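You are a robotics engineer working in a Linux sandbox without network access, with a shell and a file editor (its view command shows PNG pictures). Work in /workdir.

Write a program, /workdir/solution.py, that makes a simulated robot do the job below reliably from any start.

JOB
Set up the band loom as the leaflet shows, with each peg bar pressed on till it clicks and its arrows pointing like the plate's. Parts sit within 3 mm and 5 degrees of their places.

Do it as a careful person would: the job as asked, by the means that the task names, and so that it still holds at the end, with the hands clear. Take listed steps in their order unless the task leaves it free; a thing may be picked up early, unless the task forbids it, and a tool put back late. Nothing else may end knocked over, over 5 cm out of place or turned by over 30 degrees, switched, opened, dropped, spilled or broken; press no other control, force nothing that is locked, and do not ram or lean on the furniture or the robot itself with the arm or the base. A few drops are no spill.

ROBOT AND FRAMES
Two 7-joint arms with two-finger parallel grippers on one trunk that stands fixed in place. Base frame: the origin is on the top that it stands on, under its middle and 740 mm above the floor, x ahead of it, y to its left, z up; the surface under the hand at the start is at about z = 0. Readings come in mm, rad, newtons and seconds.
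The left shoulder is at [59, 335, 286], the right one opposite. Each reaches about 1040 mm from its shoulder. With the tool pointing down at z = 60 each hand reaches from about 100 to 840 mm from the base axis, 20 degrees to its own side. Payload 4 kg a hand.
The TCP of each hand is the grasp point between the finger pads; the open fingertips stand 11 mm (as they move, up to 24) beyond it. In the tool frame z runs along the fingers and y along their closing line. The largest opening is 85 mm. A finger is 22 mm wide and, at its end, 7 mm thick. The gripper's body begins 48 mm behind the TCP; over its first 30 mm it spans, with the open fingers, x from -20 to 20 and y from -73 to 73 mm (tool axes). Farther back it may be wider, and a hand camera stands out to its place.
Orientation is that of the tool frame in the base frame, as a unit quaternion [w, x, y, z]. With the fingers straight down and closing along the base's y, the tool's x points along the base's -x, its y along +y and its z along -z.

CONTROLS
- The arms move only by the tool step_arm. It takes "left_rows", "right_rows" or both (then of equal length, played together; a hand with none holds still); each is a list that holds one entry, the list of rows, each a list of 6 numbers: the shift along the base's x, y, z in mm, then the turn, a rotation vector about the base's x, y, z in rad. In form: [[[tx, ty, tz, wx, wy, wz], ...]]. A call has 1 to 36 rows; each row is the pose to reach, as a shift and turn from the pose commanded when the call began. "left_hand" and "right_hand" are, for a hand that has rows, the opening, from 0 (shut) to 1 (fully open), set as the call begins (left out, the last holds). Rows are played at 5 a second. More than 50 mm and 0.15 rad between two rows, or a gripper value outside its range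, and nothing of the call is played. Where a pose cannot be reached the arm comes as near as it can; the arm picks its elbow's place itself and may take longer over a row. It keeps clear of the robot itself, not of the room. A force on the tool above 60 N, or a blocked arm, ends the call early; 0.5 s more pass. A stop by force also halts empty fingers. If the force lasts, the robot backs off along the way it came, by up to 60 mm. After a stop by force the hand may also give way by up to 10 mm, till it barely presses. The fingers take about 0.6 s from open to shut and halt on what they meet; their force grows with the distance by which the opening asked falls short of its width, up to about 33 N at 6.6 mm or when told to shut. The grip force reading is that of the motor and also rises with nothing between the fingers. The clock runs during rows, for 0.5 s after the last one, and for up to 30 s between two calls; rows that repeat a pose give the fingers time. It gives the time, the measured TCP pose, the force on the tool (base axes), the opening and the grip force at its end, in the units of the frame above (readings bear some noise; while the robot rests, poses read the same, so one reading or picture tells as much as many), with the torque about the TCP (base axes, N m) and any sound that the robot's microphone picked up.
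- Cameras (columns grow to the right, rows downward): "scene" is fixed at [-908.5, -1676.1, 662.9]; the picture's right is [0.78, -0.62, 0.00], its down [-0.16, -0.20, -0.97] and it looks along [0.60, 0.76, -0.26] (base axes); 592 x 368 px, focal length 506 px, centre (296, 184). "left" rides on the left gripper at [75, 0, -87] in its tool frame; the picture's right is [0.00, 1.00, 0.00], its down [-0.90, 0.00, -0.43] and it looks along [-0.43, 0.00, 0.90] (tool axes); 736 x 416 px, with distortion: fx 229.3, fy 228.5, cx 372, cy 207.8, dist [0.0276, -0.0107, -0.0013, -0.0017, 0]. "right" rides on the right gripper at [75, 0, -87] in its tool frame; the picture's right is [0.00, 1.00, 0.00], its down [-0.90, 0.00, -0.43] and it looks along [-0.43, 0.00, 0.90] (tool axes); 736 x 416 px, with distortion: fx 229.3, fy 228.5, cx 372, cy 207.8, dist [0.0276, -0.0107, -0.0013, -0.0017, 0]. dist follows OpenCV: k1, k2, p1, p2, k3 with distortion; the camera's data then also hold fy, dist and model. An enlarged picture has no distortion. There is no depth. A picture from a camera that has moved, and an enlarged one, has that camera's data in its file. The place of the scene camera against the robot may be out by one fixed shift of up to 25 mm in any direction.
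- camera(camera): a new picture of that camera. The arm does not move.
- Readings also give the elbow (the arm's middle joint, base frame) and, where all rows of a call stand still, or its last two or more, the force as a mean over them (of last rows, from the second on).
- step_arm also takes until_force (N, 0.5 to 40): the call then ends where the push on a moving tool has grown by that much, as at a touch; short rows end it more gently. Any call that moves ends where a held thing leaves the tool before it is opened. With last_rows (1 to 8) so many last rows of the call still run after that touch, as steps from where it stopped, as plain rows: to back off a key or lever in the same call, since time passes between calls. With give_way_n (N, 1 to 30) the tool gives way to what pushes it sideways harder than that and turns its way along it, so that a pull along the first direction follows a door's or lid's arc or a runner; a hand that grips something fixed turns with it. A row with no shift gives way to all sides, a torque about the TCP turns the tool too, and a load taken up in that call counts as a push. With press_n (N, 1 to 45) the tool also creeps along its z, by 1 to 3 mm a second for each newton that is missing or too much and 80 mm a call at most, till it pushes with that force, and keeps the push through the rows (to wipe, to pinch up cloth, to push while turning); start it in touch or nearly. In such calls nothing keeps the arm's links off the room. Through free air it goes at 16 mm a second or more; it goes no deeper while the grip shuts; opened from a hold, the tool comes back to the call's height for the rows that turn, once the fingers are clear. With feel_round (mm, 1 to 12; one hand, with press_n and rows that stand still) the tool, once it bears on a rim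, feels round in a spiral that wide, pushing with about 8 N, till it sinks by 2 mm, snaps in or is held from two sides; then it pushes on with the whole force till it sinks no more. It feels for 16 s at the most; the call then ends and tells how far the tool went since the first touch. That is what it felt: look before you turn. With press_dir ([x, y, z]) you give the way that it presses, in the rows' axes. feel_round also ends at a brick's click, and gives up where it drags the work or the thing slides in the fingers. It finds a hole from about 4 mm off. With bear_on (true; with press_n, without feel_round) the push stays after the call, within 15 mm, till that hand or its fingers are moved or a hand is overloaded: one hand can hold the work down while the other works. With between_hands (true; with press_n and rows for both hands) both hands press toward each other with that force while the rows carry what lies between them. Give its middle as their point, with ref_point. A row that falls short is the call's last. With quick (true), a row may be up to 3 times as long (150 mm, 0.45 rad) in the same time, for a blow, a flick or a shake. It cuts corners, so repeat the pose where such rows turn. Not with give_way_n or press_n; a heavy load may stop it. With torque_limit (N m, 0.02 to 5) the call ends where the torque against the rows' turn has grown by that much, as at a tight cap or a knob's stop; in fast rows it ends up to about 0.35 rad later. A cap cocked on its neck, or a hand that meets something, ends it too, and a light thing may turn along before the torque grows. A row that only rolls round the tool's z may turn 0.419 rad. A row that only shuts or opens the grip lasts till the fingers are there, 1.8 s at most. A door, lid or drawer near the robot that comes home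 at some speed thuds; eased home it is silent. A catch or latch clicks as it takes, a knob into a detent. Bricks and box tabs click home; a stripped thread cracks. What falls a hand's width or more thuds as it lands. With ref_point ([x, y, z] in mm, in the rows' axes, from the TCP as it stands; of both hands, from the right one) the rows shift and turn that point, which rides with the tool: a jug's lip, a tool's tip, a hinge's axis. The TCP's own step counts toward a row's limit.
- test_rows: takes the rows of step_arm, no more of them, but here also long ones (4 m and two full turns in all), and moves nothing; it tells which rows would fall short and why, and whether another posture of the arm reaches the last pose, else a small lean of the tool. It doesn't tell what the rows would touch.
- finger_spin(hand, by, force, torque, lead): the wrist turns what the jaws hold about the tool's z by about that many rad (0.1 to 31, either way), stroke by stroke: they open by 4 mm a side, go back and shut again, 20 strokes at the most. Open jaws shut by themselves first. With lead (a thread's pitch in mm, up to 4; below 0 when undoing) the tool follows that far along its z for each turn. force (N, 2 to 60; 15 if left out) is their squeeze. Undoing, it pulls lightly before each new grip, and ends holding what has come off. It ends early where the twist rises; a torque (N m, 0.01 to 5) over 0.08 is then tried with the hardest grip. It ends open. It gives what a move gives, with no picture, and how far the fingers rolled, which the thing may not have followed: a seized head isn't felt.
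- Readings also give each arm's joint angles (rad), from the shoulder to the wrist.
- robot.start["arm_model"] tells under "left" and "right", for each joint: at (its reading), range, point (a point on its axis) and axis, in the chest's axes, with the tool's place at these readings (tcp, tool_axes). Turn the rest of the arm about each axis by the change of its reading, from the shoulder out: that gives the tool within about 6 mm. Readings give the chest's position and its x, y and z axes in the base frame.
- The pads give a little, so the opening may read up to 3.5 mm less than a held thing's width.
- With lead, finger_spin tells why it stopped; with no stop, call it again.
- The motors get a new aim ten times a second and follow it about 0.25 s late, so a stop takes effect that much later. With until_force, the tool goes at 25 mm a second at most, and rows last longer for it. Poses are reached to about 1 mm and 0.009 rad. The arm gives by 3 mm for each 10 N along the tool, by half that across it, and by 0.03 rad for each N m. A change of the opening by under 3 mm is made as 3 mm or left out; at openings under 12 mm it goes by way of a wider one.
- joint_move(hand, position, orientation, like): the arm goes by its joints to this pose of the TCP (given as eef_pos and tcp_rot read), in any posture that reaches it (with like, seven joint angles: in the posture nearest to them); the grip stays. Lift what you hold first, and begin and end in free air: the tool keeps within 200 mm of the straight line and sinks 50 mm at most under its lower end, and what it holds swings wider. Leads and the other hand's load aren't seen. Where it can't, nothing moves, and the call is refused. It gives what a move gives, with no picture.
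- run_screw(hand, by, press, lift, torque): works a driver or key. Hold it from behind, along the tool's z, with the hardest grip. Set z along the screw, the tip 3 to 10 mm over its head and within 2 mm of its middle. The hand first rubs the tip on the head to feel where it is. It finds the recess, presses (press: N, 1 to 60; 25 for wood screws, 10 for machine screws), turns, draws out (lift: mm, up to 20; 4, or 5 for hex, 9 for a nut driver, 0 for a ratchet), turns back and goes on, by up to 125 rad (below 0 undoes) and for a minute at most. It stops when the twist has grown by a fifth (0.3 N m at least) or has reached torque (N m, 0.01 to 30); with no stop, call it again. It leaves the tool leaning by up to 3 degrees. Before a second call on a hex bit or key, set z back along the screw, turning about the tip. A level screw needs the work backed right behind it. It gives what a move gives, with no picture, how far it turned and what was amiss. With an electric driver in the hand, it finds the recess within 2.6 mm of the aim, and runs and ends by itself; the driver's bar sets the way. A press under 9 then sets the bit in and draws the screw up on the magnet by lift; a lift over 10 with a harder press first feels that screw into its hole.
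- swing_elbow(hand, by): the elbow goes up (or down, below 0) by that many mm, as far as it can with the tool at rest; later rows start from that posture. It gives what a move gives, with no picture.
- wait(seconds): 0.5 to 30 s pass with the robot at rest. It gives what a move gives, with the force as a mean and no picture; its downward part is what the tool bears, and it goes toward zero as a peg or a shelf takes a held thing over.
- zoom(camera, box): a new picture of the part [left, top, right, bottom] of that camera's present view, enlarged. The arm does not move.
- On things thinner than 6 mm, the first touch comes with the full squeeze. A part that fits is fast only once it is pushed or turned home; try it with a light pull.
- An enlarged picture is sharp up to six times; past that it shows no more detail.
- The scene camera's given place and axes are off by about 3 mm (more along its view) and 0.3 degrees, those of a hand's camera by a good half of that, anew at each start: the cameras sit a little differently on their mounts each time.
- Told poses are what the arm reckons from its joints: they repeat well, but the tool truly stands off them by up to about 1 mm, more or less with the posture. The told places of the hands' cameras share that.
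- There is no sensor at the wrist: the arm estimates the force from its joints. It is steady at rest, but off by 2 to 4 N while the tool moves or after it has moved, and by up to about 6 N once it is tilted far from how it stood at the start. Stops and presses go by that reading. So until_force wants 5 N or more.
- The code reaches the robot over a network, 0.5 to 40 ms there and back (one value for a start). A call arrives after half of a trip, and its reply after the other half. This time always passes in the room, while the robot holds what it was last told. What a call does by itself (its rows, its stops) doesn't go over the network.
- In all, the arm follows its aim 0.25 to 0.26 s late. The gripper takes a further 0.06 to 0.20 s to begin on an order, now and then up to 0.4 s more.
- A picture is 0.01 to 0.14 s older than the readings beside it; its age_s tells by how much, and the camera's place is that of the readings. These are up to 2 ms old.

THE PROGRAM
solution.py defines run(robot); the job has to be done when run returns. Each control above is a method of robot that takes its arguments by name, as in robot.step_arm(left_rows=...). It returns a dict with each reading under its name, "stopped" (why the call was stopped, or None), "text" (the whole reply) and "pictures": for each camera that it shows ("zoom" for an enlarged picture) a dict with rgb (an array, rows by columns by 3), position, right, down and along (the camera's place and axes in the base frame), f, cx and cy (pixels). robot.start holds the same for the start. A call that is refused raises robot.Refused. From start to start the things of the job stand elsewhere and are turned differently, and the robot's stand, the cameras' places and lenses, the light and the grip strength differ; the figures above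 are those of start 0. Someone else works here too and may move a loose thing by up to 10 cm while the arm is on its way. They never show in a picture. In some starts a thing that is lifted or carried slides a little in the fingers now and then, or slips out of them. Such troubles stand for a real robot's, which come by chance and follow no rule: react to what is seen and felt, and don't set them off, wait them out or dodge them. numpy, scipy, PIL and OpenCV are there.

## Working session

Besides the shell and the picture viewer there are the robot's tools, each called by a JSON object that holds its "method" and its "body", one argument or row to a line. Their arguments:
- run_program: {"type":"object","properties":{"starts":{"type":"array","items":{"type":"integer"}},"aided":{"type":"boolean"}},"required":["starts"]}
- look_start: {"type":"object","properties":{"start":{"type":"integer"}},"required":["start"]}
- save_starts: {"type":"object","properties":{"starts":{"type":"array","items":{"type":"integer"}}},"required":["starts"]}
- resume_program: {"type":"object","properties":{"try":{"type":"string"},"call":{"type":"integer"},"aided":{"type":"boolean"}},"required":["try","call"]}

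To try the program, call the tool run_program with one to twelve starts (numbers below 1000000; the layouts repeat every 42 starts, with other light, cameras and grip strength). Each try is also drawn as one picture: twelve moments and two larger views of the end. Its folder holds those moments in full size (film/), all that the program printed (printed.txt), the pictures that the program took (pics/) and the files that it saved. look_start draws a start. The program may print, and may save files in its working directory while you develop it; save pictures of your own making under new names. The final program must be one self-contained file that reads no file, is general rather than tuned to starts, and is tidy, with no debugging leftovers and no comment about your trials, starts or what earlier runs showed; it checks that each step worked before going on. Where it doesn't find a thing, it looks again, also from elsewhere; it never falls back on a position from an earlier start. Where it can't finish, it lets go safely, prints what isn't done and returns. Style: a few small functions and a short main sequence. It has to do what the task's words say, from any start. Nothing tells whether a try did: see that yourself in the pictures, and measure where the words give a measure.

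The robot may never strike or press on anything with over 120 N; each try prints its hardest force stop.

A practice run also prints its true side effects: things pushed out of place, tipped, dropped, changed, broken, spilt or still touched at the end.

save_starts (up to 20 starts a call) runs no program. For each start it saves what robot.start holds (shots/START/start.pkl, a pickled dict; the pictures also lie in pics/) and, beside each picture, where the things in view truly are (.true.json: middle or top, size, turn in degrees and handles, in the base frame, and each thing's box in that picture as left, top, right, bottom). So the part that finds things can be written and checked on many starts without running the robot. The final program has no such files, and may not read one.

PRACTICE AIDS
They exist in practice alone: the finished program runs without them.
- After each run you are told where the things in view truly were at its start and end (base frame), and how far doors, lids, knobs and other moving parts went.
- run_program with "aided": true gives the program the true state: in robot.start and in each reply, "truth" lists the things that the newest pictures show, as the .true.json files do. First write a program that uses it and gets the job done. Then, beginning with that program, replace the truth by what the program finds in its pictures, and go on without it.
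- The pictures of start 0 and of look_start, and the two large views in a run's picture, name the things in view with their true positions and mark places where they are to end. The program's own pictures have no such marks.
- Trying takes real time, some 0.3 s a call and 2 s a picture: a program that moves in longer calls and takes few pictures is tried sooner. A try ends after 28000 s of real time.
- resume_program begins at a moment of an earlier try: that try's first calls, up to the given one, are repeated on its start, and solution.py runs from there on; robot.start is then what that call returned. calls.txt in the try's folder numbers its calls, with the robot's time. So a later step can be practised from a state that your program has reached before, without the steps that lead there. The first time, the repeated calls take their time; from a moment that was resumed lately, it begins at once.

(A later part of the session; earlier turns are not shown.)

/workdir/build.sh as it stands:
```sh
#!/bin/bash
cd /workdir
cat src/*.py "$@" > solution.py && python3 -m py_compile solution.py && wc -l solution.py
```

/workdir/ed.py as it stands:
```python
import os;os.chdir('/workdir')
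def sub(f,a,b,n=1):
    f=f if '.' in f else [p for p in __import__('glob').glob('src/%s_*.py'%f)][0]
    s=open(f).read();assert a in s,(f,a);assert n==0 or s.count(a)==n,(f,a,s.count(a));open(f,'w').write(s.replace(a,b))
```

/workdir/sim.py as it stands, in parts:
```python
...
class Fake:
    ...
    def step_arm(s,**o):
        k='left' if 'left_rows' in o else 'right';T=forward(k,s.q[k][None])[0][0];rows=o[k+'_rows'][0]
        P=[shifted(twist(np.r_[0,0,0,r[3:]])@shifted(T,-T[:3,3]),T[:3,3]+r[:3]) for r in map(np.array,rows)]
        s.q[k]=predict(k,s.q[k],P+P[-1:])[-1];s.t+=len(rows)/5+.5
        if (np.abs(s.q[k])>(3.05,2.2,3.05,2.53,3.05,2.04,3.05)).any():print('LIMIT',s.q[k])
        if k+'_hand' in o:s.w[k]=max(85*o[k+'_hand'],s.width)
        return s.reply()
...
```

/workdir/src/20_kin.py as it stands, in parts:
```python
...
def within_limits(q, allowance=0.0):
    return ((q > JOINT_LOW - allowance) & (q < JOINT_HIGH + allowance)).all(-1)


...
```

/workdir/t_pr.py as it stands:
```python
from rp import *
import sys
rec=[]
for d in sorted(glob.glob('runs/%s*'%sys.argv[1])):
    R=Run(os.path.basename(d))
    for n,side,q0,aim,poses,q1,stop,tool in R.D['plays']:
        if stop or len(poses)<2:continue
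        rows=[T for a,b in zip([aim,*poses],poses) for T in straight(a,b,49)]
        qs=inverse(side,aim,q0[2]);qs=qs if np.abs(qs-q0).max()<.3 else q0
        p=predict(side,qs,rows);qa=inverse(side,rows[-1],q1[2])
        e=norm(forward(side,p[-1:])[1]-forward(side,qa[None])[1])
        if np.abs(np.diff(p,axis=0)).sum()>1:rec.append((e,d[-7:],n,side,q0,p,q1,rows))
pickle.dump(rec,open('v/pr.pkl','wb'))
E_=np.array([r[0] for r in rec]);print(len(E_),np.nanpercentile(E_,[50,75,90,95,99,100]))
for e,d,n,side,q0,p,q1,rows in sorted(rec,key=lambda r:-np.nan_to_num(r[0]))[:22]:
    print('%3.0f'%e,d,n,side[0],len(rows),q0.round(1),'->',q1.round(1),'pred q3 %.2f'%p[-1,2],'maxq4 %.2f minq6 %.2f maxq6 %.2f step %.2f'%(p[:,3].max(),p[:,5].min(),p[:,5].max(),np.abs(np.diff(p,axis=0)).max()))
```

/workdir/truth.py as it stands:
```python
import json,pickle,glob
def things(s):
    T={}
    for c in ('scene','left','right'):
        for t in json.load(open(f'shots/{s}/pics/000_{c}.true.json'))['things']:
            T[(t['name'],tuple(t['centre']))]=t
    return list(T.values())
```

{"method": "run_program", "body": {
  "starts": [65,66,67,68,69,70,71,72,73,74,75,86],
  "aided": true
}}

```text
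start 65: the program ran to its end; ended at 925 s after 624 calls; force stops 0; side effects: none; picture: runs/028_start65/film.png
truly, at the start (base frame, mm): loom plate middle [309.0, 135.0, 11.0], turned -89.0 degrees; band cup middle [538.0, 406.0, 13.0], turned -13.0 degrees; band cup middle [472.0, -209.0, 13.0], turned -97.0 degrees; band hook middle [181.0, 383.0, 7.0], turned 1.0 degrees; short peg bar middle [312.0, -129.0, 8.0], turned -96.0 degrees; long peg bar middle [37.0, -169.0, 8.0], turned 166.0 degrees; short peg bar middle [419.0, -30.0, 8.0], turned -68.0 degrees; medium peg bar middle [121.0, -66.0, 8.0], turned -111.0 degrees; medium peg bar middle [453.0, 79.0, 8.0], turned -87.0 degrees; medium peg bar middle [469.0, 498.0, 8.0], turned -100.0 degrees; long peg bar middle [270.0, -247.0, 8.0], turned 157.0 degrees; short peg bar middle [191.0, -118.0, 8.0], turned -29.0 degrees; long peg bar middle [267.0, 539.0, 8.0], turned -109.0 degrees; medium peg bar middle [379.0, 507.0, 8.0], turned 133.0 degrees; medium peg bar middle [137.0, 148.0, 8.0], turned 85.0 degrees; medium peg bar middle [350.0, 407.0, 8.0], turned 175.0 degrees
truly, at the end (base frame, mm): loom plate middle [307.0, 135.0, 11.0], turned -89.0 degrees; band cup middle [319.0, 278.0, 13.0], turned 90.0 degrees; band cup middle [322.0, -7.0, 13.0], turned -89.0 degrees; band hook middle [227.0, 160.0, 19.0], turned -89.0 degrees; short peg bar middle [385.0, 76.0, 22.0], turned -89.0 degrees; long peg bar middle [321.0, 75.0, 22.0], turned -89.0 degrees; short peg bar middle [384.0, 196.0, 22.0], turned -90.0 degrees; medium peg bar middle [289.0, 75.0, 22.0], turned -89.0 degrees; medium peg bar middle [352.0, 196.0, 22.0], turned -89.0 degrees; medium peg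 bar middle [288.0, 135.0, 22.0], turned -89.0 degrees; long peg bar middle [384.0, 136.0, 22.0], turned -89.0 degrees; short peg bar middle [320.0, 135.0, 22.0], turned -89.0 degrees; long peg bar middle [320.0, 195.0, 22.0], turned -89.0 degrees; medium peg bar middle [288.0, 195.0, 22.0], turned -90.0 degrees; medium peg bar middle [352.0, 136.0, 22.0], turned -90.0 degrees; medium peg bar middle [353.0, 76.0, 22.0], turned -89.0 degrees
Setback: the part is not where it was
The loom is set up.

start 66: the program ran to its end; ended at 950 s after 630 calls; force stops 0; side effects: none; picture: runs/028_start66/film.png
truly, at the start (base frame, mm): loom plate middle [369.0, -42.0, 11.0], turned -94.0 degrees; band cup middle [565.0, 209.0, 13.0], turned -82.0 degrees; band cup middle [454.0, -331.0, 13.0], turned -5.0 degrees; band hook middle [220.0, -197.0, 7.0], turned 86.0 degrees; short peg bar middle [490.0, -244.0, 8.0], turned -99.0 degrees; long peg bar middle [504.0, -162.0, 8.0], turned 85.0 degrees; short peg bar middle [339.0, -448.0, 8.0], turned -78.0 degrees; medium peg bar middle [228.0, -366.0, 8.0], turned -124.0 degrees; medium peg bar middle [340.0, -222.0, 8.0], turned -133.0 degrees; medium peg bar middle [164.0, 26.0, 8.0], turned -12.0 degrees; long peg bar middle [113.0, -147.0, 8.0], turned 142.0 degrees; short peg bar middle [368.0, -341.0, 8.0], turned -70.0 degrees; long peg bar middle [309.0, 212.0, 8.0], turned 69.0 degrees; medium peg bar middle [174.0, 267.0, 8.0], turned 156.0 degrees; medium peg bar middle [193.0, -42.0, 8.0], turned -43.0 degrees; medium peg bar middle [487.0, 171.0, 8.0], turned 16.0 degrees
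truly, at the end (base frame, mm): loom plate middle [362.0, -43.0, 11.0], turned -94.0 degrees; band cup middle [385.0, 98.0, 13.0], turned 86.0 degrees; band cup middle [366.0, -185.0, 13.0], turned -94.0 degrees; band hook middle [284.0, -13.0, 19.0], turned -94.0 degrees; short peg bar middle [435.0, -108.0, 22.0], turned -94.0 degrees; long peg bar middle [312.0, -40.0, 22.0], turned -94.0 degrees; short peg bar middle [316.0, 20.0, 22.0], turned -94.0 degrees; medium peg bar middle [344.0, -42.0, 22.0], turned -94.0 degrees; medium peg bar middle [407.0, -46.0, 22.0], turned -93.0 degrees; medium peg bar middle [347.0, 18.0, 22.0], turned -94.0 degrees; long peg bar middle [379.0, 16.0, 22.0], turned -94.0 degrees; short peg bar middle [375.0, -44.0, 22.0], turned -94.0 degrees; long peg bar middle [439.0, -48.0, 22.0], turned -93.0 degrees; medium peg bar middle [340.0, -102.0, 22.0], turned -94.0 degrees; medium peg bar middle [411.0, 14.0, 22.0], turned -94.0 degrees; medium peg bar middle [403.0, -106.0, 22.0], turned -94.0 degrees
Setback: the part is not where it was
The loom is set up.

start 67: the program ran to its end; ended at 1005 s after 659 calls; force stops 0; side effects: none; picture: runs/028_start67/film.png
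truly, at the start (base frame, mm): loom plate middle [379.0, 18.0, 11.0], turned 73.0 degrees; band cup middle [465.0, 222.0, 13.0], turned -148.0 degrees; band cup middle [430.0, -223.0, 13.0], turned 149.0 degrees; band hook middle [124.0, 53.0, 7.0], turned -70.0 degrees; short peg bar middle [508.0, -197.0, 8.0], turned -18.0 degrees; long peg bar middle [174.0, -175.0, 8.0], turned -41.0 degrees; short peg bar middle [287.0, -349.0, 8.0], turned -129.0 degrees; medium peg bar middle [358.0, -333.0, 8.0], turned -26.0 degrees; medium peg bar middle [538.0, -286.0, 8.0], turned -140.0 degrees; medium peg bar middle [593.0, 377.0, 8.0], turned 51.0 degrees; long peg bar middle [286.0, -214.0, 8.0], turned 66.0 degrees; short peg bar middle [182.0, -292.0, 8.0], turned -68.0 degrees; long peg bar middle [373.0, 508.0, 8.0], turned 26.0 degrees; medium peg bar middle [173.0, 197.0, 8.0], turned -71.0 degrees; medium peg bar middle [393.0, 330.0, 8.0], turned -5.0 degrees; medium peg bar middle [266.0, 330.0, 8.0], turned -137.0 degrees
truly, at the end (base frame, mm): loom plate middle [373.0, 19.0, 11.0], turned 74.0 degrees; band cup middle [322.0, -113.0, 13.0], turned -106.0 degrees; band cup middle [401.0, 159.0, 13.0], turned 74.0 degrees; band hook middle [444.0, -27.0, 19.0], turned 74.0 degrees; short peg bar middle [317.0, 98.0, 22.0], turned 74.0 degrees; long peg bar middle [378.0, 80.0, 22.0], turned 74.0 degrees; short peg bar middle [361.0, 23.0, 22.0], turned 73.0 degrees; medium peg bar middle [375.0, -44.0, 22.0], turned 74.0 degrees; medium peg bar middle [347.0, 89.0, 22.0], turned 74.0 degrees; medium peg bar middle [409.0, 71.0, 22.0], turned 74.0 degrees; long peg bar middle [300.0, 41.0, 22.0], turned 74.0 degrees; short peg bar middle [439.0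, 62.0, 22.0], turned 73.0 degrees; long peg bar middle [344.0, -35.0, 22.0], turned 74.0 degrees; medium peg bar middle [313.0, -26.0, 22.0], turned 74.0 degrees; medium peg bar middle [330.0, 32.0, 22.0], turned 74.0 degrees; medium peg bar middle [392.0, 14.0, 22.0], turned 74.0 degrees
Setback: the part has slid in the fingers
Setback: stopped in row 4 (left hand): the held thing left the tool
The loom is set up.

start 68: the program ran to its end; ended at 887 s after 608 calls; force stops 0; side effects: none; picture: runs/028_start68/film.png
truly, at the start (base frame, mm): loom plate middle [386.0, 33.0, 11.0], turned -86.0 degrees; band cup middle [568.0, 356.0, 13.0], turned -168.0 degrees; band cup middle [273.0, -335.0, 13.0], turned 138.0 degrees; band hook middle [243.0, 51.0, 7.0], turned 91.0 degrees; short peg bar middle [438.0, -150.0, 8.0], turned 5.0 degrees; long peg bar middle [360.0, -244.0, 8.0], turned -9.0 degrees; short peg bar middle [207.0, -132.0, 8.0], turned 66.0 degrees; medium peg bar middle [115.0, 14.0, 8.0], turned 18.0 degrees; medium peg bar middle [242.0, -213.0, 8.0], turned 65.0 degrees; medium peg bar middle [297.0, 485.0, 8.0], turned -12.0 degrees; long peg bar middle [415.0, -337.0, 8.0], turned 2.0 degrees; short peg bar middle [449.0, -212.0, 8.0], turned -1.0 degrees; long peg bar middle [162.0, 173.0, 8.0], turned 162.0 degrees; medium peg bar middle [348.0, 348.0, 8.0], turned 76.0 degrees; medium peg bar middle [478.0, 415.0, 8.0], turned -159.0 degrees; medium peg bar middle [165.0, 90.0, 8.0], turned 68.0 degrees
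truly, at the end (base frame, mm): loom plate middle [381.0, 33.0, 11.0], turned -86.0 degrees; band cup middle [386.0, 175.0, 13.0], turned 94.0 degrees; band cup middle [404.0, -107.0, 13.0], turned -86.0 degrees; band hook middle [299.0, 52.0, 19.0], turned -86.0 degrees; short peg bar middle [454.0, 98.0, 22.0], turned -86.0 degrees; long peg bar middle [390.0, 94.0, 22.0], turned -86.0 degrees; short peg bar middle [394.0, 34.0, 22.0], turned -86.0 degrees; medium peg bar middle [366.0, -28.0, 22.0], turned -86.0 degrees; medium peg bar middle [426.0, 36.0, 22.0], turned -86.0 degrees; medium peg bar middle [362.0, 32.0, 22.0], turned -86.0 degrees; long peg bar middle [398.0, -26.0, 22.0], turned -86.0 degrees; short peg bar middle [327.0, 90.0, 22.0], turned -86.0 degrees; long peg bar middle [458.0, 38.0, 22.0], turned -86.0 degrees; medium peg bar middle [430.0, -23.0, 22.0], turned -86.0 degrees; medium peg bar middle [358.0, 92.0, 22.0], turned -86.0 degrees; medium peg bar middle [422.0, 96.0, 22.0], turned -86.0 degrees
Setback: the part is not where it was
The loom is set up.

start 69: the program ran to its end; ended at 961 s after 655 calls; force stops 0; side effects: none; picture: runs/028_start69/film.png
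truly, at the start (base frame, mm): loom plate middle [397.0, 119.0, 11.0], turned -85.0 degrees; band cup middle [503.0, 599.0, 13.0], turned 76.0 degrees; band cup middle [123.0, -178.0, 13.0], turned -4.0 degrees; band hook middle [201.0, 111.0, 7.0], turned 151.0 degrees; short peg bar middle [275.0, -69.0, 8.0], turned 66.0 degrees; long peg bar middle [472.0, -79.0, 8.0], turned 1.0 degrees; short peg bar middle [283.0, -261.0, 8.0], turned 42.0 degrees; medium peg bar middle [420.0, -193.0, 8.0], turned -48.0 degrees; medium peg bar middle [92.0, -3.0, 8.0], turned -80.0 degrees; medium peg bar middle [197.0, 549.0, 8.0], turned -87.0 degrees; long peg bar middle [150.0, 208.0, 8.0], turned 68.0 degrees; short peg bar middle [334.0, -115.0, 8.0], turned -78.0 degrees; long peg bar middle [454.0, 385.0, 8.0], turned 95.0 degrees; medium peg bar middle [380.0, 432.0, 8.0], turned -19.0 degrees; medium peg bar middle [278.0, 324.0, 8.0], turned 18.0 degrees; medium peg bar middle [378.0, 314.0, 8.0], turned -176.0 degrees
truly, at the end (base frame, mm): loom plate middle [392.0, 119.0, 11.0], turned -86.0 degrees; band cup middle [395.0, 262.0, 13.0], turned 94.0 degrees; band cup middle [414.0, -22.0, 13.0], turned -88.0 degrees; band hook middle [310.0, 138.0, 19.0], turned -86.0 degrees; short peg bar middle [404.0, 120.0, 22.0], turned -86.0 degrees; long peg bar middle [468.0, 125.0, 22.0], turned -86.0 degrees; short peg bar middle [345.0, 56.0, 22.0], turned -86.0 degrees; medium peg bar middle [441.0, 63.0, 22.0], turned -86.0 degrees; medium peg bar middle [373.0, 118.0, 22.0], turned -86.0 degrees; medium peg bar middle [377.0, 58.0, 22.0], turned -86.0 degrees; long peg bar middle [400.0, 180.0, 22.0], turned -86.0 degrees; short peg bar middle [464.0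, 184.0, 22.0], turned -86.0 degrees; long peg bar middle [409.0, 60.0, 22.0], turned -86.0 degrees; medium peg bar middle [368.0, 178.0, 22.0], turned -86.0 degrees; medium peg bar middle [436.0, 122.0, 22.0], turned -85.0 degrees; medium peg bar middle [432.0, 182.0, 22.0], turned -86.0 degrees
Setback: the grip missed
Setback: stopped in row 5 (left hand): the held thing left the tool
Setback: the part has slid in the fingers
The loom is set up.

start 70: the program ran to its end; ended at 1043 s after 705 calls; force stops 0; side effects: none; picture: runs/028_start70/film.png
truly, at the start (base frame, mm): loom plate middle [348.0, 41.0, 11.0], turned 85.0 degrees; band cup middle [568.0, 345.0, 13.0], turned 7.0 degrees; band cup middle [138.0, -258.0, 13.0], turned 93.0 degrees; band hook middle [498.0, -72.0, 7.0], turned -98.0 degrees; short peg bar middle [438.0, -130.0, 8.0], turned -59.0 degrees; long peg bar middle [421.0, -206.0, 8.0], turned 38.0 degrees; short peg bar middle [328.0, -362.0, 8.0], turned -149.0 degrees; medium peg bar middle [533.0, -257.0, 8.0], turned -136.0 degrees; medium peg bar middle [235.0, -285.0, 8.0], turned 33.0 degrees; medium peg bar middle [481.0, 468.0, 8.0], turned -6.0 degrees; long peg bar middle [306.0, -271.0, 8.0], turned 79.0 degrees; short peg bar middle [115.0, -157.0, 8.0], turned -58.0 degrees; long peg bar middle [348.0, 419.0, 8.0], turned 47.0 degrees; medium peg bar middle [198.0, 178.0, 8.0], turned -66.0 degrees; medium peg bar middle [36.0, 166.0, 8.0], turned -13.0 degrees; medium peg bar middle [146.0, -14.0, 8.0], turned 148.0 degrees
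truly, at the end (base frame, mm): loom plate middle [342.0, 41.0, 11.0], turned 85.0 degrees; band cup middle [317.0, -99.0, 13.0], turned -95.0 degrees; band cup middle [341.0, 184.0, 13.0], turned 86.0 degrees; band hook middle [421.0, 9.0, 19.0], turned 85.0 degrees; short peg bar middle [260.0, -12.0, 22.0], turned 85.0 degrees; long peg bar middle [265.0, 48.0, 22.0], turned 85.0 degrees; short peg bar middle [388.0, -23.0, 22.0], turned 85.0 degrees; medium peg bar middle [297.0, 45.0, 22.0], turned 85.0 degrees; medium peg bar middle [292.0, -15.0, 22.0], turned 85.0 degrees; medium peg bar middle [302.0, 105.0, 22.0], turned 85.0 degrees; long peg bar middle [334.0, 102.0, 22.0], turned 85.0 degrees; short peg bar middle [398.0, 97.0, 22.0], turned 85.0 degrees; long peg bar middle [393.0, 37.0, 22.0], turned 85.0 degrees; medium peg bar middle [361.0, 40.0, 22.0], turned 85.0 degrees; medium peg bar middle [366.0, 100.0, 22.0], turned 85.0 degrees; medium peg bar middle [356.0, -20.0, 22.0], turned 85.0 degrees
Setback: the part has slipped out
Setback: stopped in row 12 (right hand): the held thing left the tool
Setback: stopped (right hand): the held thing left the tool
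Setback: stopped in row 7 (right hand): the held thing left the tool
Setback: stopped in row 8 (left hand): the held thing left the tool
The loom is set up.

start 71: the program ran to its end; ended at 889 s after 609 calls; force stops 0; side effects: none; picture: runs/028_start71/film.png
truly, at the start (base frame, mm): loom plate middle [375.0, 250.0, 11.0], turned -90.0 degrees; band cup middle [204.0, 677.0, 13.0], turned -40.0 degrees; band cup middle [331.0, 77.0, 13.0], turned 175.0 degrees; band hook middle [195.0, 196.0, 7.0], turned -131.0 degrees; short peg bar middle [510.0, -11.0, 8.0], turned -160.0 degrees; long peg bar middle [192.0, 41.0, 8.0], turned -12.0 degrees; short peg bar middle [401.0, 34.0, 8.0], turned 43.0 degrees; medium peg bar middle [118.0, -93.0, 8.0], turned 106.0 degrees; medium peg bar middle [225.0, -31.0, 8.0], turned -105.0 degrees; long peg bar middle [283.0, -17.0, 8.0], turned -93.0 degrees; short peg bar middle [469.0, -121.0, 8.0], turned -60.0 degrees; long peg bar middle [328.0, 504.0, 8.0], turned 32.0 degrees; medium peg bar middle [334.0, 423.0, 8.0], turned 97.0 degrees; medium peg bar middle [387.0, 647.0, 8.0], turned -149.0 degrees; short peg bar middle [174.0, 330.0, 8.0], turned -67.0 degrees; long peg bar middle [264.0, 422.0, 8.0], turned 9.0 degrees
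truly, at the end (base frame, mm): loom plate middle [369.0, 248.0, 11.0], turned -91.0 degrees; band cup middle [385.0, 389.0, 13.0], turned 89.0 degrees; band cup middle [381.0, 106.0, 13.0], turned -91.0 degrees; band hook middle [289.0, 275.0, 19.0], turned -91.0 degrees; short peg bar middle [445.0, 187.0, 22.0], turned -91.0 degrees; long peg bar middle [382.0, 188.0, 22.0], turned -91.0 degrees; short peg bar middle [447.0, 307.0, 22.0], turned -91.0 degrees; medium peg bar middle [350.0, 188.0, 22.0], turned -91.0 degrees; medium peg bar middle [414.0, 187.0, 22.0], turned -91.0 degrees; medium peg bar middle [351.0, 308.0, 22.0], turned -90.0 degrees; long peg bar middle [318.0, 249.0, 22.0], turned -91.0 degrees; short peg bar middle [319.0, 309.0, 22.0], turned -91.0 degrees; long peg bar middle [383.0, 308.0, 22.0], turned -91.0 degrees; medium peg bar middle [414.0, 247.0, 22.0], turned -91.0 degrees; medium peg bar middle [415.0, 307.0, 22.0], turned -91.0 degrees; medium peg bar middle [350.0, 248.0, 22.0], turned -91.0 degrees
Setback: stopped in row 7 (left hand): the held thing left the tool
Setback: stopped in row 10 (left hand): the held thing left the tool
The loom is set up.

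start 72: the program ran to its end; ended at 943 s after 620 calls; force stops 0; side effects: none; picture: runs/028_start72/film.png
truly, at the start (base frame, mm): loom plate middle [372.0, 140.0, 11.0], turned 92.0 degrees; band cup middle [315.0, 546.0, 13.0], turned -127.0 degrees; band cup middle [462.0, -48.0, 13.0], turned 4.0 degrees; band hook middle [179.0, 260.0, 7.0], turned 118.0 degrees; short peg bar middle [266.0, -147.0, 8.0], turned 1.0 degrees; long peg bar middle [232.0, -68.0, 8.0], turned -140.0 degrees; short peg bar middle [594.0, -84.0, 8.0], turned -43.0 degrees; medium peg bar middle [147.0, 83.0, 8.0], turned 172.0 degrees; medium peg bar middle [368.0, -81.0, 8.0], turned 159.0 degrees; long peg bar middle [363.0, -161.0, 8.0], turned -122.0 degrees; short peg bar middle [298.0, -236.0, 8.0], turned 10.0 degrees; long peg bar middle [371.0, 376.0, 8.0], turned 34.0 degrees; medium peg bar middle [395.0, 462.0, 8.0], turned 78.0 degrees; medium peg bar middle [46.0, 442.0, 8.0], turned 177.0 degrees; medium peg bar middle [432.0, 571.0, 8.0], turned -63.0 degrees; short peg bar middle [259.0, 426.0, 8.0], turned -118.0 degrees
truly, at the end (base frame, mm): loom plate middle [368.0, 138.0, 11.0], turned 92.0 degrees; band cup middle [359.0, -4.0, 13.0], turned -88.0 degrees; band cup middle [350.0, 280.0, 13.0], turned 92.0 degrees; band hook middle [449.0, 116.0, 19.0], turned 92.0 degrees; short peg bar middle [289.0, 196.0, 22.0], turned 92.0 degrees; long peg bar middle [357.0, 78.0, 22.0], turned 92.0 degrees; short peg bar middle [355.0, 138.0, 22.0], turned 91.0 degrees; medium peg bar middle [323.0, 137.0, 22.0], turned 92.0 degrees; medium peg bar middle [325.0, 77.0, 22.0], turned 92.0 degrees; medium peg bar middle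 [387.0, 139.0, 22.0], turned 92.0 degrees; long peg bar middle [353.0, 198.0, 22.0], turned 92.0 degrees; short peg bar middle [421.0, 80.0, 22.0], turned 92.0 degrees; long peg bar middle [291.0, 136.0, 22.0], turned 92.0 degrees; medium peg bar middle [321.0, 197.0, 22.0], turned 92.0 degrees; medium peg bar middle [385.0, 199.0, 22.0], turned 92.0 degrees; medium peg bar middle [389.0, 79.0, 22.0], turned 92.0 degrees
Setback: the part has slid in the fingers
Setback: the part has slid in the fingers
The loom is set up.

start 73: the program ran to its end; ended at 804 s after 563 calls; force stops 0; side effects: none; picture: runs/028_start73/film.png
truly, at the start (base frame, mm): loom plate middle [395.0, 51.0, 11.0], turned -90.0 degrees; band cup middle [380.0, 420.0, 13.0], turned 121.0 degrees; band cup middle [231.0, 23.0, 13.0], turned 74.0 degrees; band hook middle [74.0, 185.0, 7.0], turned 104.0 degrees; short peg bar middle [234.0, -240.0, 8.0], turned 94.0 degrees; long peg bar middle [242.0, -91.0, 8.0], turned -76.0 degrees; short peg bar middle [357.0, -150.0, 8.0], turned -39.0 degrees; medium peg bar middle [153.0, -287.0, 8.0], turned 68.0 degrees; medium peg bar middle [474.0, -169.0, 8.0], turned -139.0 degrees; medium peg bar middle [494.0, 416.0, 8.0], turned 126.0 degrees; long peg bar middle [377.0, -225.0, 8.0], turned 135.0 degrees; short peg bar middle [347.0, -305.0, 8.0], turned -152.0 degrees; long peg bar middle [282.0, 483.0, 8.0], turned -133.0 degrees; medium peg bar middle [356.0, 261.0, 8.0], turned -32.0 degrees; medium peg bar middle [469.0, 242.0, 8.0], turned 156.0 degrees; medium peg bar middle [153.0, 20.0, 8.0], turned -120.0 degrees
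truly, at the end (base frame, mm): loom plate middle [389.0, 55.0, 11.0], turned -90.0 degrees; band cup middle [403.0, 197.0, 13.0], turned 90.0 degrees; band cup middle [402.0, -87.0, 13.0], turned -90.0 degrees; band hook middle [308.0, 81.0, 19.0], turned -90.0 degrees; short peg bar middle [402.0, 55.0, 22.0], turned -90.0 degrees; long peg bar middle [466.0, 54.0, 22.0], turned -90.0 degrees; short peg bar middle [466.0, 114.0, 22.0], turned -90.0 degrees; medium peg bar middle [370.0, 55.0, 22.0], turned -90.0 degrees; medium peg bar middle [434.0, -5.0, 22.0], turned -90.0 degrees; medium peg bar middle [370.0, 115.0, 22.0], turned -90.0 degrees; long peg bar middle [402.0, -5.0, 22.0], turned -90.0 degrees; short peg bar middle [338.0, -5.0, 22.0], turned -90.0 degrees; long peg bar middle [338.0, 55.0, 22.0], turned -90.0 degrees; medium peg bar middle [434.0, 55.0, 22.0], turned -90.0 degrees; medium peg bar middle [434.0, 115.0, 22.0], turned -90.0 degrees; medium peg bar middle [370.0, -5.0, 22.0], turned -90.0 degrees
The loom is set up.

start 74: the program ran to its end; ended at 835 s after 588 calls; force stops 0; side effects: none; picture: runs/028_start74/film.png
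truly, at the start (base frame, mm): loom plate middle [392.0, -61.0, 11.0], turned -92.0 degrees; band cup middle [458.0, 177.0, 13.0], turned 80.0 degrees; band cup middle [391.0, -380.0, 13.0], turned -3.0 degrees; band hook middle [85.0, -78.0, 7.0], turned -91.0 degrees; short peg bar middle [66.0, -242.0, 8.0], turned -59.0 degrees; long peg bar middle [274.0, -305.0, 8.0], turned 137.0 degrees; short peg bar middle [241.0, -434.0, 8.0], turned -9.0 degrees; medium peg bar middle [190.0, -120.0, 8.0], turned 54.0 degrees; medium peg bar middle [165.0, -207.0, 8.0], turned -155.0 degrees; medium peg bar middle [242.0, 102.0, 8.0], turned 44.0 degrees; long peg bar middle [149.0, -413.0, 8.0], turned -146.0 degrees; short peg bar middle [526.0, -400.0, 8.0], turned 26.0 degrees; long peg bar middle [203.0, -1.0, 8.0], turned 118.0 degrees; medium peg bar middle [351.0, 349.0, 8.0], turned 5.0 degrees; medium peg bar middle [385.0, 251.0, 8.0], turned 7.0 degrees; medium peg bar middle [320.0, 189.0, 8.0], turned 177.0 degrees
truly, at the end (base frame, mm): loom plate middle [387.0, -64.0, 11.0], turned -92.0 degrees; band cup middle [406.0, 77.0, 13.0], turned 88.0 degrees; band cup middle [393.0, -206.0, 13.0], turned -93.0 degrees; band hook middle [307.0, -35.0, 19.0], turned -92.0 degrees; short peg bar middle [333.0, -122.0, 22.0], turned -92.0 degrees; long peg bar middle [402.0, -5.0, 22.0], turned -93.0 degrees; short peg bar middle [338.0, -2.0, 22.0], turned -93.0 degrees; medium peg bar middle [434.0, -6.0, 22.0], turned -92.0 degrees; medium peg bar middle [370.0, -4.0, 22.0], turned -93.0 degrees; medium peg bar middle [432.0, -66.0, 22.0], turned -93.0 degrees; long peg bar middle [336.0, -62.0, 22.0], turned -92.0 degrees; short peg bar middle [400.0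, -65.0, 22.0], turned -93.0 degrees; long peg bar middle [464.0, -68.0, 22.0], turned -92.0 degrees; medium peg bar middle [365.0, -123.0, 22.0], turned -93.0 degrees; medium peg bar middle [368.0, -64.0, 22.0], turned -92.0 degrees; medium peg bar middle [429.0, -126.0, 22.0], turned -93.0 degrees
Setback: the part is not where it was
The loom is set up.

start 75: the program ran to its end; ended at 860 s after 573 calls; force stops 0; side effects: none; picture: runs/028_start75/film.png
truly, at the start (base frame, mm): loom plate middle [394.0, 208.0, 11.0], turned -93.0 degrees; band cup middle [251.0, 520.0, 13.0], turned -169.0 degrees; band cup middle [325.0, -145.0, 13.0], turned -170.0 degrees; band hook middle [227.0, 62.0, 7.0], turned 104.0 degrees; short peg bar middle [393.0, -94.0, 8.0], turned -87.0 degrees; long peg bar middle [478.0, -110.0, 8.0], turned 42.0 degrees; short peg bar middle [226.0, -89.0, 8.0], turned 30.0 degrees; medium peg bar middle [375.0, 4.0, 8.0], turned -45.0 degrees; medium peg bar middle [595.0, -42.0, 8.0], turned -139.0 degrees; medium peg bar middle [307.0, 448.0, 8.0], turned 8.0 degrees; long peg bar middle [446.0, -14.0, 8.0], turned -84.0 degrees; short peg bar middle [137.0, 143.0, 8.0], turned 126.0 degrees; long peg bar middle [101.0, 627.0, 8.0], turned -115.0 degrees; medium peg bar middle [220.0, 331.0, 8.0], turned -57.0 degrees; medium peg bar middle [340.0, 577.0, 8.0], turned 147.0 degrees; medium peg bar middle [495.0, 587.0, 8.0], turned -71.0 degrees
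truly, at the end (base frame, mm): loom plate middle [388.0, 208.0, 11.0], turned -93.0 degrees; band cup middle [408.0, 348.0, 13.0], turned 88.0 degrees; band cup middle [395.0, 66.0, 13.0], turned -93.0 degrees; band hook middle [309.0, 237.0, 19.0], turned -93.0 degrees; short peg bar middle [462.0, 144.0, 22.0], turned -93.0 degrees; long peg bar middle [398.0, 147.0, 22.0], turned -93.0 degrees; short peg bar middle [401.0, 207.0, 22.0], turned -93.0 degrees; medium peg bar middle [436.0, 265.0, 22.0], turned -93.0 degrees; medium peg bar middle [430.0, 146.0, 22.0], turned -93.0 degrees; medium peg bar middle [433.0, 206.0, 22.0], turned -93.0 degrees; long peg bar middle [465.0, 204.0, 22.0], turned -93.0 degrees; short peg bar middle [468.0, 264.0, 22.0], turned -93.0 degrees; long peg bar middle [337.0, 210.0, 22.0], turned -93.0 degrees; medium peg bar middle [366.0, 149.0, 22.0], turned -92.0 degrees; medium peg bar middle [372.0, 268.0, 22.0], turned -93.0 degrees; medium peg bar middle [369.0, 208.0, 22.0], turned -93.0 degrees
The loom is set up.

start 86: the program ran to its end; ended at 1029 s after 677 calls; force stops 0; side effects: none; picture: runs/028_start86/film.png
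truly, at the start (base frame, mm): loom plate middle [275.0, 100.0, 11.0], turned -90.0 degrees; band cup middle [224.0, 340.0, 13.0], turned 12.0 degrees; band cup middle [443.0, -231.0, 13.0], turned 55.0 degrees; band hook middle [139.0, -39.0, 7.0], turned 89.0 degrees; short peg bar middle [391.0, -87.0, 8.0], turned 142.0 degrees; long peg bar middle [201.0, -143.0, 8.0], turned 69.0 degrees; short peg bar middle [353.0, -199.0, 8.0], turned -2.0 degrees; medium peg bar middle [265.0, -74.0, 8.0], turned -102.0 degrees; medium peg bar middle [96.0, 75.0, 8.0], turned 161.0 degrees; medium peg bar middle [11.0, 165.0, 8.0], turned -160.0 degrees; long peg bar middle [209.0, -237.0, 8.0], turned -148.0 degrees; short peg bar middle [327.0, -268.0, 8.0], turned 38.0 degrees; long peg bar middle [317.0, 298.0, 8.0], turned -80.0 degrees; medium peg bar middle [153.0, 346.0, 8.0], turned 98.0 degrees; medium peg bar middle [510.0, 374.0, 8.0], turned -38.0 degrees; short peg bar middle [97.0, 141.0, 8.0], turned 138.0 degrees
truly, at the end (base frame, mm): loom plate middle [270.0, 100.0, 11.0], turned -90.0 degrees; band cup middle [283.0, 241.0, 13.0], turned 90.0 degrees; band cup middle [284.0, -41.0, 13.0], turned -90.0 degrees; band hook middle [189.0, 125.0, 19.0], turned -90.0 degrees; short peg bar middle [347.0, 40.0, 22.0], turned -90.0 degrees; long peg bar middle [283.0, 160.0, 22.0], turned -90.0 degrees; short peg bar middle [283.0, 100.0, 22.0], turned -90.0 degrees; medium peg bar middle [315.0, 160.0, 22.0], turned -90.0 degrees; medium peg bar middle [315.0, 100.0, 22.0], turned -90.0 degrees; medium peg bar middle [251.0, 160.0, 22.0], turned -90.0 degrees; long peg bar middle [283.0, 40.0, 22.0], turned -90.0 degrees; short peg bar middle [219.0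, 160.0, 22.0], turned -90.0 degrees; long peg bar middle [347.0, 100.0, 22.0], turned -90.0 degrees; medium peg bar middle [315.0, 40.0, 22.0], turned -90.0 degrees; medium peg bar middle [251.0, 40.0, 22.0], turned -90.0 degrees; medium peg bar middle [251.0, 100.0, 22.0], turned -91.0 degrees
Setback: stopped in row 8 (right hand): the held thing left the tool
Setback: the part has slid in the fingers
The loom is set up.
```

```bash
cd /workdir; python3 t_end.py 028 2>&1 | cut -c1-220; python3 t_pr.py 028 | head -6 | cut -c1-200; grep -l "leant\|'pop'" runs/028*/log.txt; grep -h "^!! SEARCH end {'" runs/02[78]*/log.txt | sort | uniq -c; cat t_nw.py | head -20
```

```text
028_start65 OK seen15 .......D....S.S.S.S.SDDD {'part is not where it w': 1} askew 0 feel 1 jm 8   cpu46
028_start66 OK seen15 ........F.S.S.S.D.S..DDD {'part is not where it w': 1} askew 0 feel 0 jm 15   cpu50
028_start67 OK seen16 ........S..S.DDS.S.S.SF.DDD {'part has slid in the f': 1, 'held thing left the to': 1} askew 0 feel 0 jm 7   cpu51
028_start68 OK seen16 .......D....S..S.S.DDSD {'part is not where it w': 1} askew 0 feel 0 jm 6   cpu45
028_start69 OK seen16 F....D......S.S.D.S.S.DDD {'grip missed ': 1, 'held thing left the to': 1, 'part has slid in the f': 1} askew 0 feel 1 jm 11   cpu52
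028_start70 OK seen15 .F..FF.D.SD....DS.S...S.DSDSD {'part has slipped out ': 1, 'held thing left the to': 3, 'ped (right hand): the ': 1} askew 1 feel 1 jm 21   cpu59
028_start71 OK seen17 ..D.F....F........S.DDD {'held thing left the to': 2} askew 0 feel 1 jm 10   cpu41
028_start72 OK seen15 ..D.D.......D.S.D..S.DDD {'part has slid in the f': 2} askew 0 feel 0 jm 4   cpu42
028_start73 OK seen18 ...........S....DDD  askew 0 feel 0 jm 15   cpu38
028_start74 OK seen16 .D............S.S.SSDDD {'part is not where it w': 1} askew 0 feel 2 jm 5   cpu40
028_start75 OK seen15 ...D.D.......S....DDD  askew 0 feel 1 jm 17   cpu37
028_start86 OK seen16 ..D.......SFS.DS.SF..D.SF.DDD {'held thing left the to': 1, 'part has slid in the f': 1} askew 1 feel 0 jm 20   cpu51
1189 [ 1.77  3.12  4.87  6.32 10.07 51.73]
 52 start75 231 l 21 [-0.2  0.6  1.   2.4 -1.6  0.7  2. ] -> [ 0.3  1.1  0.7  1.5 -0.7  1.7  0.1] pred q3 0.93 maxq4 2.36 minq6 0.73 maxq6 2.01 step 0.14
 17 start66 533 r 26 [-1.  -0.2  0.6  1.1  0.2  1.8 -1.8] -> [ 0.8  1.1  0.8  1.2 -1.2  0.7 -2.4] pred q3 0.89 maxq4 1.19 minq6 0.79 maxq6 1.83 step 0.13
 13 start71 420 l 18 [-0.7  0.7 -0.4  1.9 -0.3  0.7 -1.1] -> [-1.2  0.8  0.4  1.6 -0.2  1.3 -2.9] pred q3 0.30 maxq4 1.88 minq6 0.73 maxq6 1.33 step 0.15
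 13 start72 538 l 14 [-1.   1.2  1.4  1.9 -0.7  1.2 -1.4] -> [-0.7  1.1  1.7  2.2 -1.1  1.4 -2.1] pred q3 1.63 maxq4 2.19 minq6 1.20 maxq6 1.38 step 0.08
 13 start65 222 l 16 [-1.5  0.8  1.1  2.  -0.9  1.  -1.4] -> [ 0.1  0.7  1.3  2.4 -1.2  0.9 -0.6] pred q3 1.23 maxq4 2.39 minq6 0.94 maxq6 1.06 step 0.13
from rp import *
import sys,re
ims=[];labs=[]
for d in sorted(sum([glob.glob('runs/%s*'%a) for a in sys.argv[1:]],[])):
    L=open(d+'/log.txt').read().split('\n');R=None;seen=set()
    for i,l in enumerate(L):
        if l.startswith('!! SETBACK the part is not where') or l.startswith('!! SETBACK the plate is not where'):
            n=[int(x.split()[1]) for x in L[max(0,i-40):i] if x.startswith('   pic')][-1]
            mv=[x for x in L[:i] if x.startswith('==')][-1]
            key=mv.split('[')[1][:9]
            k2=tuple(np.round(np.array(mv.split('[')[1].split(']')[0].split()[:2],float)/12))
            if k2 in seen:continue
            seen.add(k2)
            R=R or Run(d[5:]);ims.append(R.view(n,1,True));labs.append(f'{d[-2:]} {n} {mv[3:14]} {l[15:20]}')
            print(d[5:],n,mv[:70],l[11:30])
for k in range(0,len(ims),12):mont(ims[k:k+12],'v/a%d.png'%(k//12),3,0.7,labs[k:k+12])
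```

```bash
cd /workdir && python3 - <<'E'
from ed import sub
sub('60','''        inside = within_limits(np.vstack([path[-1:], descent]), 0.08).all() and within_limits(path, 0.15).all()
''','''        inside = within_limits(path[1:], 0.04).all() and within_limits(descent, 0.08).all()
''')
E
python3 sim.py 6 11 17 39 40 2; python3 t_nw.py 028; for s in 70 86; do echo "--- $s"; grep -A7 '^!! SETBACK' <(grep '^!!\|^==\|^identify_askew' runs/028_start$s/log.txt) | cut -c1-150 | grep -B4 -A3 askew; done
```

```text
6 ok w545 l1 t563 jm1 cpu14 .......S.S....SDDSD  
11 ok w495 l1 t541 jm10 cpu11 ........S....SDDD  
17 ok w845 l1 t606 jm21 cpu11 ...........S.SD<slide True [ -18.    0. -340.]>DD  
39 ok w895 l1 t582 jm3 cpu13 ..S.....S.....DSD<slide True [12. -0.  0.]>SD  
40 ok w595 l1 t594 jm7 cpu17 ......S.S.S...S.SDDD  
2 ok w645 l t715 jm15 cpu18 .........S.S.S...S.DDD  
028_start65 234 == SEAT pink left [ 330.  385.    0. -150.   -0.    0.] -> [321. 195.  the part is not whe
028_start66 295 == FLIP pink right [116. 135.   8. -62.  -0.  90.] -> [205. 107.   0.  the part is not whe
028_start68 238 == SEAT pink left [ 255. -217.    0.  -60.    0.    0.] -> [393.  93.  the part is not whe
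028_start74 46 == SEAT green right [255. -60.   0. -60.  -0.   0.] -> [472.  -3.   8. the part is not whe
--- 70
== FLIP purple left [ 541. -265.    8. -136.   -0.   90.] -> [ 430. -234.    0.   90.   -0.    0.] tool [ 531. -254.   24.  134.   30.  180.] cost5.4 
--
!! SETBACK stopped in row 7 (right hand): the held thing left the tool ['make_move', 'make_move', 'seat', 'go_over', 'travel', 'check']
!! SEARCH {'purple': 1} [302.  45.  96.]
identify_askew ('!!', 'purple', array([317.29,  29.76,   8.61,  87.93,   0.24,  -0.94]), np.float64(0.94)) cpu2.6
!! SEARCH end {}
== SHIFT purple right [317.  30.   9.  88.   0.  -1.] -> [ 230. -133.    0.   88.    0.   -1.] tool [317.  35.  37.  88.  13. 180.] cost2.1 filled 4 c
!! SEARCH {'purple': 1} [ 230. -133.   13.]
--- 86
!! SETBACK stopped in row 8 (right hand): the held thing left the tool ['make_move', 'make_move', 'put_down', 'go_over', 'travel', 'check']
!! SEARCH {'purple': 1} [223. 169.  94.]
identify_askew ('!!', 'purple', array([192.44, 150.72,  16.48,  95.83,   0.32,  86.91]), np.float64(0.87)) cpu2.4
!! SEARCH end {}
== SHIFT purple right [192. 151.  16.  96.   0.  87.] -> [117.  99.   8.  96.   0.  87.] tool [ 205.  152.   35.   96.    0. -180.] cost2.6 filled 9 c
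!! SEARCH {'purple': 1} [130. 100.   9.]
```

View /workdir/v/a0.png

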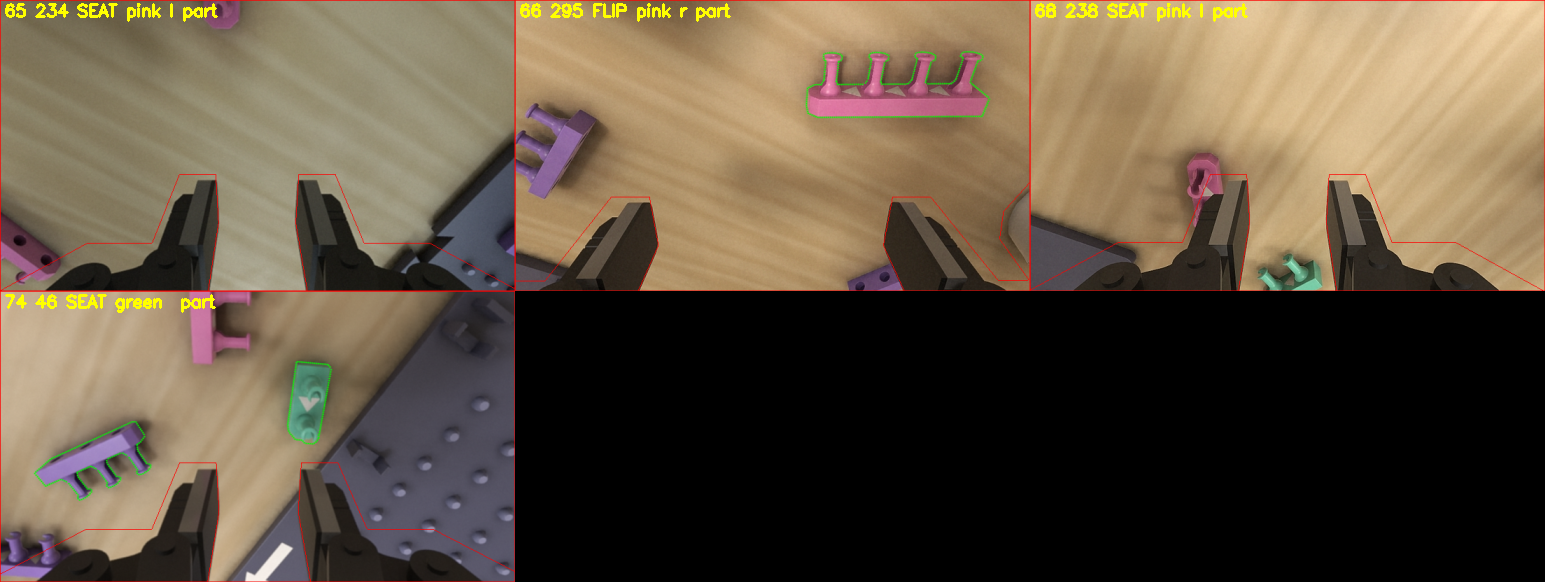

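```bash
cd /workdir && ./build.sh x_log.py; grep -v "^        err" runs/026_start55/log.txt | sed -n '/#76 /,/#88 /p' | cut -c1-150
```

```text
1856 solution.py
  #76 t95.3 step_ l n6  [347.4 437.3  77.1] F [-1.3 -0.5  0.3] w 78.8 37.8  
  #77 t97.6 step_ l n17  [360.6 420.1 112. ] F [-1.1 -1.5  0.2] w 0.0 12.8 stopped in row 8 (left hand): the held thing left the tool {'heard': 'thud'
  #78 t98.6 step_ l n2 {'left_hand': 0.0} [360.6 420.1 112. ] F [-1.4 -1.2  0.2] w 0.0 28.8  
  #79 t100.1 step_ l n2 {'left_hand': 1.0} [360.6 420.1 112. ] F [-1.4 -1.2  0.4] w 85.2 0.0  
  #80 t100.8 step_ l n1  [360.6 420.1 112. ] F [-1.4 -1.2  0.3] w 85.2 0.1  
!! SETBACK stopped in row 8 (left hand): the held thing left the tool ['make_move', 'make_move', 'put_down', 'go_over', 'travel', 'check']
  #81 t103.3 step_ l n9 {'left_hand': 1.0} [309.9 224.6 290. ] F [-1.1 -0.5 -0.5] w 85.2 0.1  
   pic 82 err [-0.15  0.29 -0.  ] [ 0.04  0.   -0.36]
   fit 82 plate d [-0.71 -0.77 -0.12  0.24 -0.02 -0.01] agr0.94
!! SEARCH {'pink': 1} [361. 420. 112.]
  #83 t105.5 step_ l n7 {'left_hand': 1.0} [360.4 420.3 280.2] F [-1.6 -0.4  0. ] w 85.2 0.0  
   pic 84 err [-0.2  0.2  0.2] [-0.05 -0.14 -0.11]
   pic 85 err [-0.2  0.2  0.2] [-0.02 -0.14 -0.15]
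   note 85 [('purple', [402.0, 537.0], 0.97, [0.3, 0.0]), ('purple', [137.0, 482.0], 0.95, [0.2, 0.1]), ('green', [231.0, 543.0], 0.93, [0.2, 0.1]), (
!! SEARCH end {}
next_move True cpu0.0
== SEAT pink left [297. 439.  -0.  15.  -0.   0.] -> [438. 166.   8. -94.   0.   0.] tool [ 297.  439.   28.   15.   -0. -180.] cost2.2 filled 1 cpu13
  #86 t108.7 joint l n0  [351.9 415.  170.4] F [-1.1 -0.4  0.4] w 85.2 0.0  
  #87 t111.2 joint l n0  [296.9 439.   87.2] F [ 0.5 -1.2  0.2] w 85.2 0.1  
  #88 t112.5 step_ l n1 {'left_hand': 0.35} [296.8 439.6  88.7] F [ 0.2 -1.2  1.4] w 29.5 0.0  
```

```bash
cd /workdir && cat > x_res.py <<'E'

# ======== dev only: lets the program start from a resumed moment
_run2=run
def run(robot):
    r=robot.step_arm(left_rows=[[[0]*6]*4],right_rows=[[[0]*6]*4],left_hand=1.0,right_hand=1.0)
    r['pictures']={s:robot.camera(camera=s)['pictures'][s] for s in('left','right')}
    class P:
        start=r;Refused=robot.Refused
        def __getattr__(s,n):return getattr(robot,n)
    _run2(P())
E
./build.sh x_log.py x_res.py
```

```text
1866 solution.py
```

{"method": "resume_program", "body": {
  "try": "026_start55",
  "call": 83,
  "aided": true
}}

```text
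start 55: the program ran to its end; ended at 1049 s after 648 calls; force stops 0; side effects: none; picture: runs/029_start55/film.png
truly, at the start (base frame, mm): loom plate middle [362.0, 173.0, 11.0], turned -94.0 degrees; band cup middle [506.0, 463.0, 13.0], turned 142.0 degrees; band cup middle [234.0, -124.0, 13.0], turned -84.0 degrees; band hook middle [306.0, -62.0, 7.0], turned 174.0 degrees; short peg bar middle [184.0, 86.0, 8.0], turned -163.0 degrees; long peg bar middle [572.0, -125.0, 8.0], turned 93.0 degrees; short peg bar middle [390.0, -239.0, 8.0], turned 128.0 degrees; medium peg bar middle [115.0, 60.0, 8.0], turned -37.0 degrees; medium peg bar middle [461.0, -122.0, 8.0], turned -60.0 degrees; medium peg bar middle [403.0, 538.0, 8.0], turned -20.0 degrees; long peg bar middle [243.0, -263.0, 8.0], turned -172.0 degrees; short peg bar middle [279.0, -201.0, 8.0], turned 124.0 degrees; long peg bar middle [342.0, 425.0, 8.0], turned 156.0 degrees; medium peg bar middle [138.0, 483.0, 8.0], turned 38.0 degrees; medium peg bar middle [377.0, 353.0, 8.0], turned 27.0 degrees; medium peg bar middle [246.0, 452.0, 8.0], turned 127.0 degrees
truly, at the end (base frame, mm): loom plate middle [356.0, 175.0, 11.0], turned -94.0 degrees; band cup middle [379.0, 316.0, 13.0], turned 86.0 degrees; band cup middle [358.0, 33.0, 13.0], turned -96.0 degrees; band hook middle [277.0, 206.0, 19.0], turned -94.0 degrees; short peg bar middle [437.0, 229.0, 22.0], turned -94.0 degrees; long peg bar middle [305.0, 179.0, 22.0], turned -95.0 degrees; short peg bar middle [309.0, 239.0, 22.0], turned -94.0 degrees; medium peg bar middle [333.0, 117.0, 22.0], turned -94.0 degrees; medium peg bar middle [401.0, 172.0, 22.0], turned -94.0 degrees; medium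 peg bar middle [396.0, 112.0, 22.0], turned -94.0 degrees; long peg bar middle [433.0, 170.0, 22.0], turned -94.0 degrees; short peg bar middle [428.0, 110.0, 22.0], turned -94.0 degrees; long peg bar middle [365.0, 114.0, 22.0], turned -94.0 degrees; medium peg bar middle [337.0, 176.0, 22.0], turned -94.0 degrees; medium peg bar middle [405.0, 232.0, 22.0], turned -94.0 degrees; medium peg bar middle [341.0, 236.0, 22.0], turned -94.0 degrees
Setback: the part does not go in
Setback: stopped in row 6 (right hand): the held thing left the tool
The loom is set up.
```

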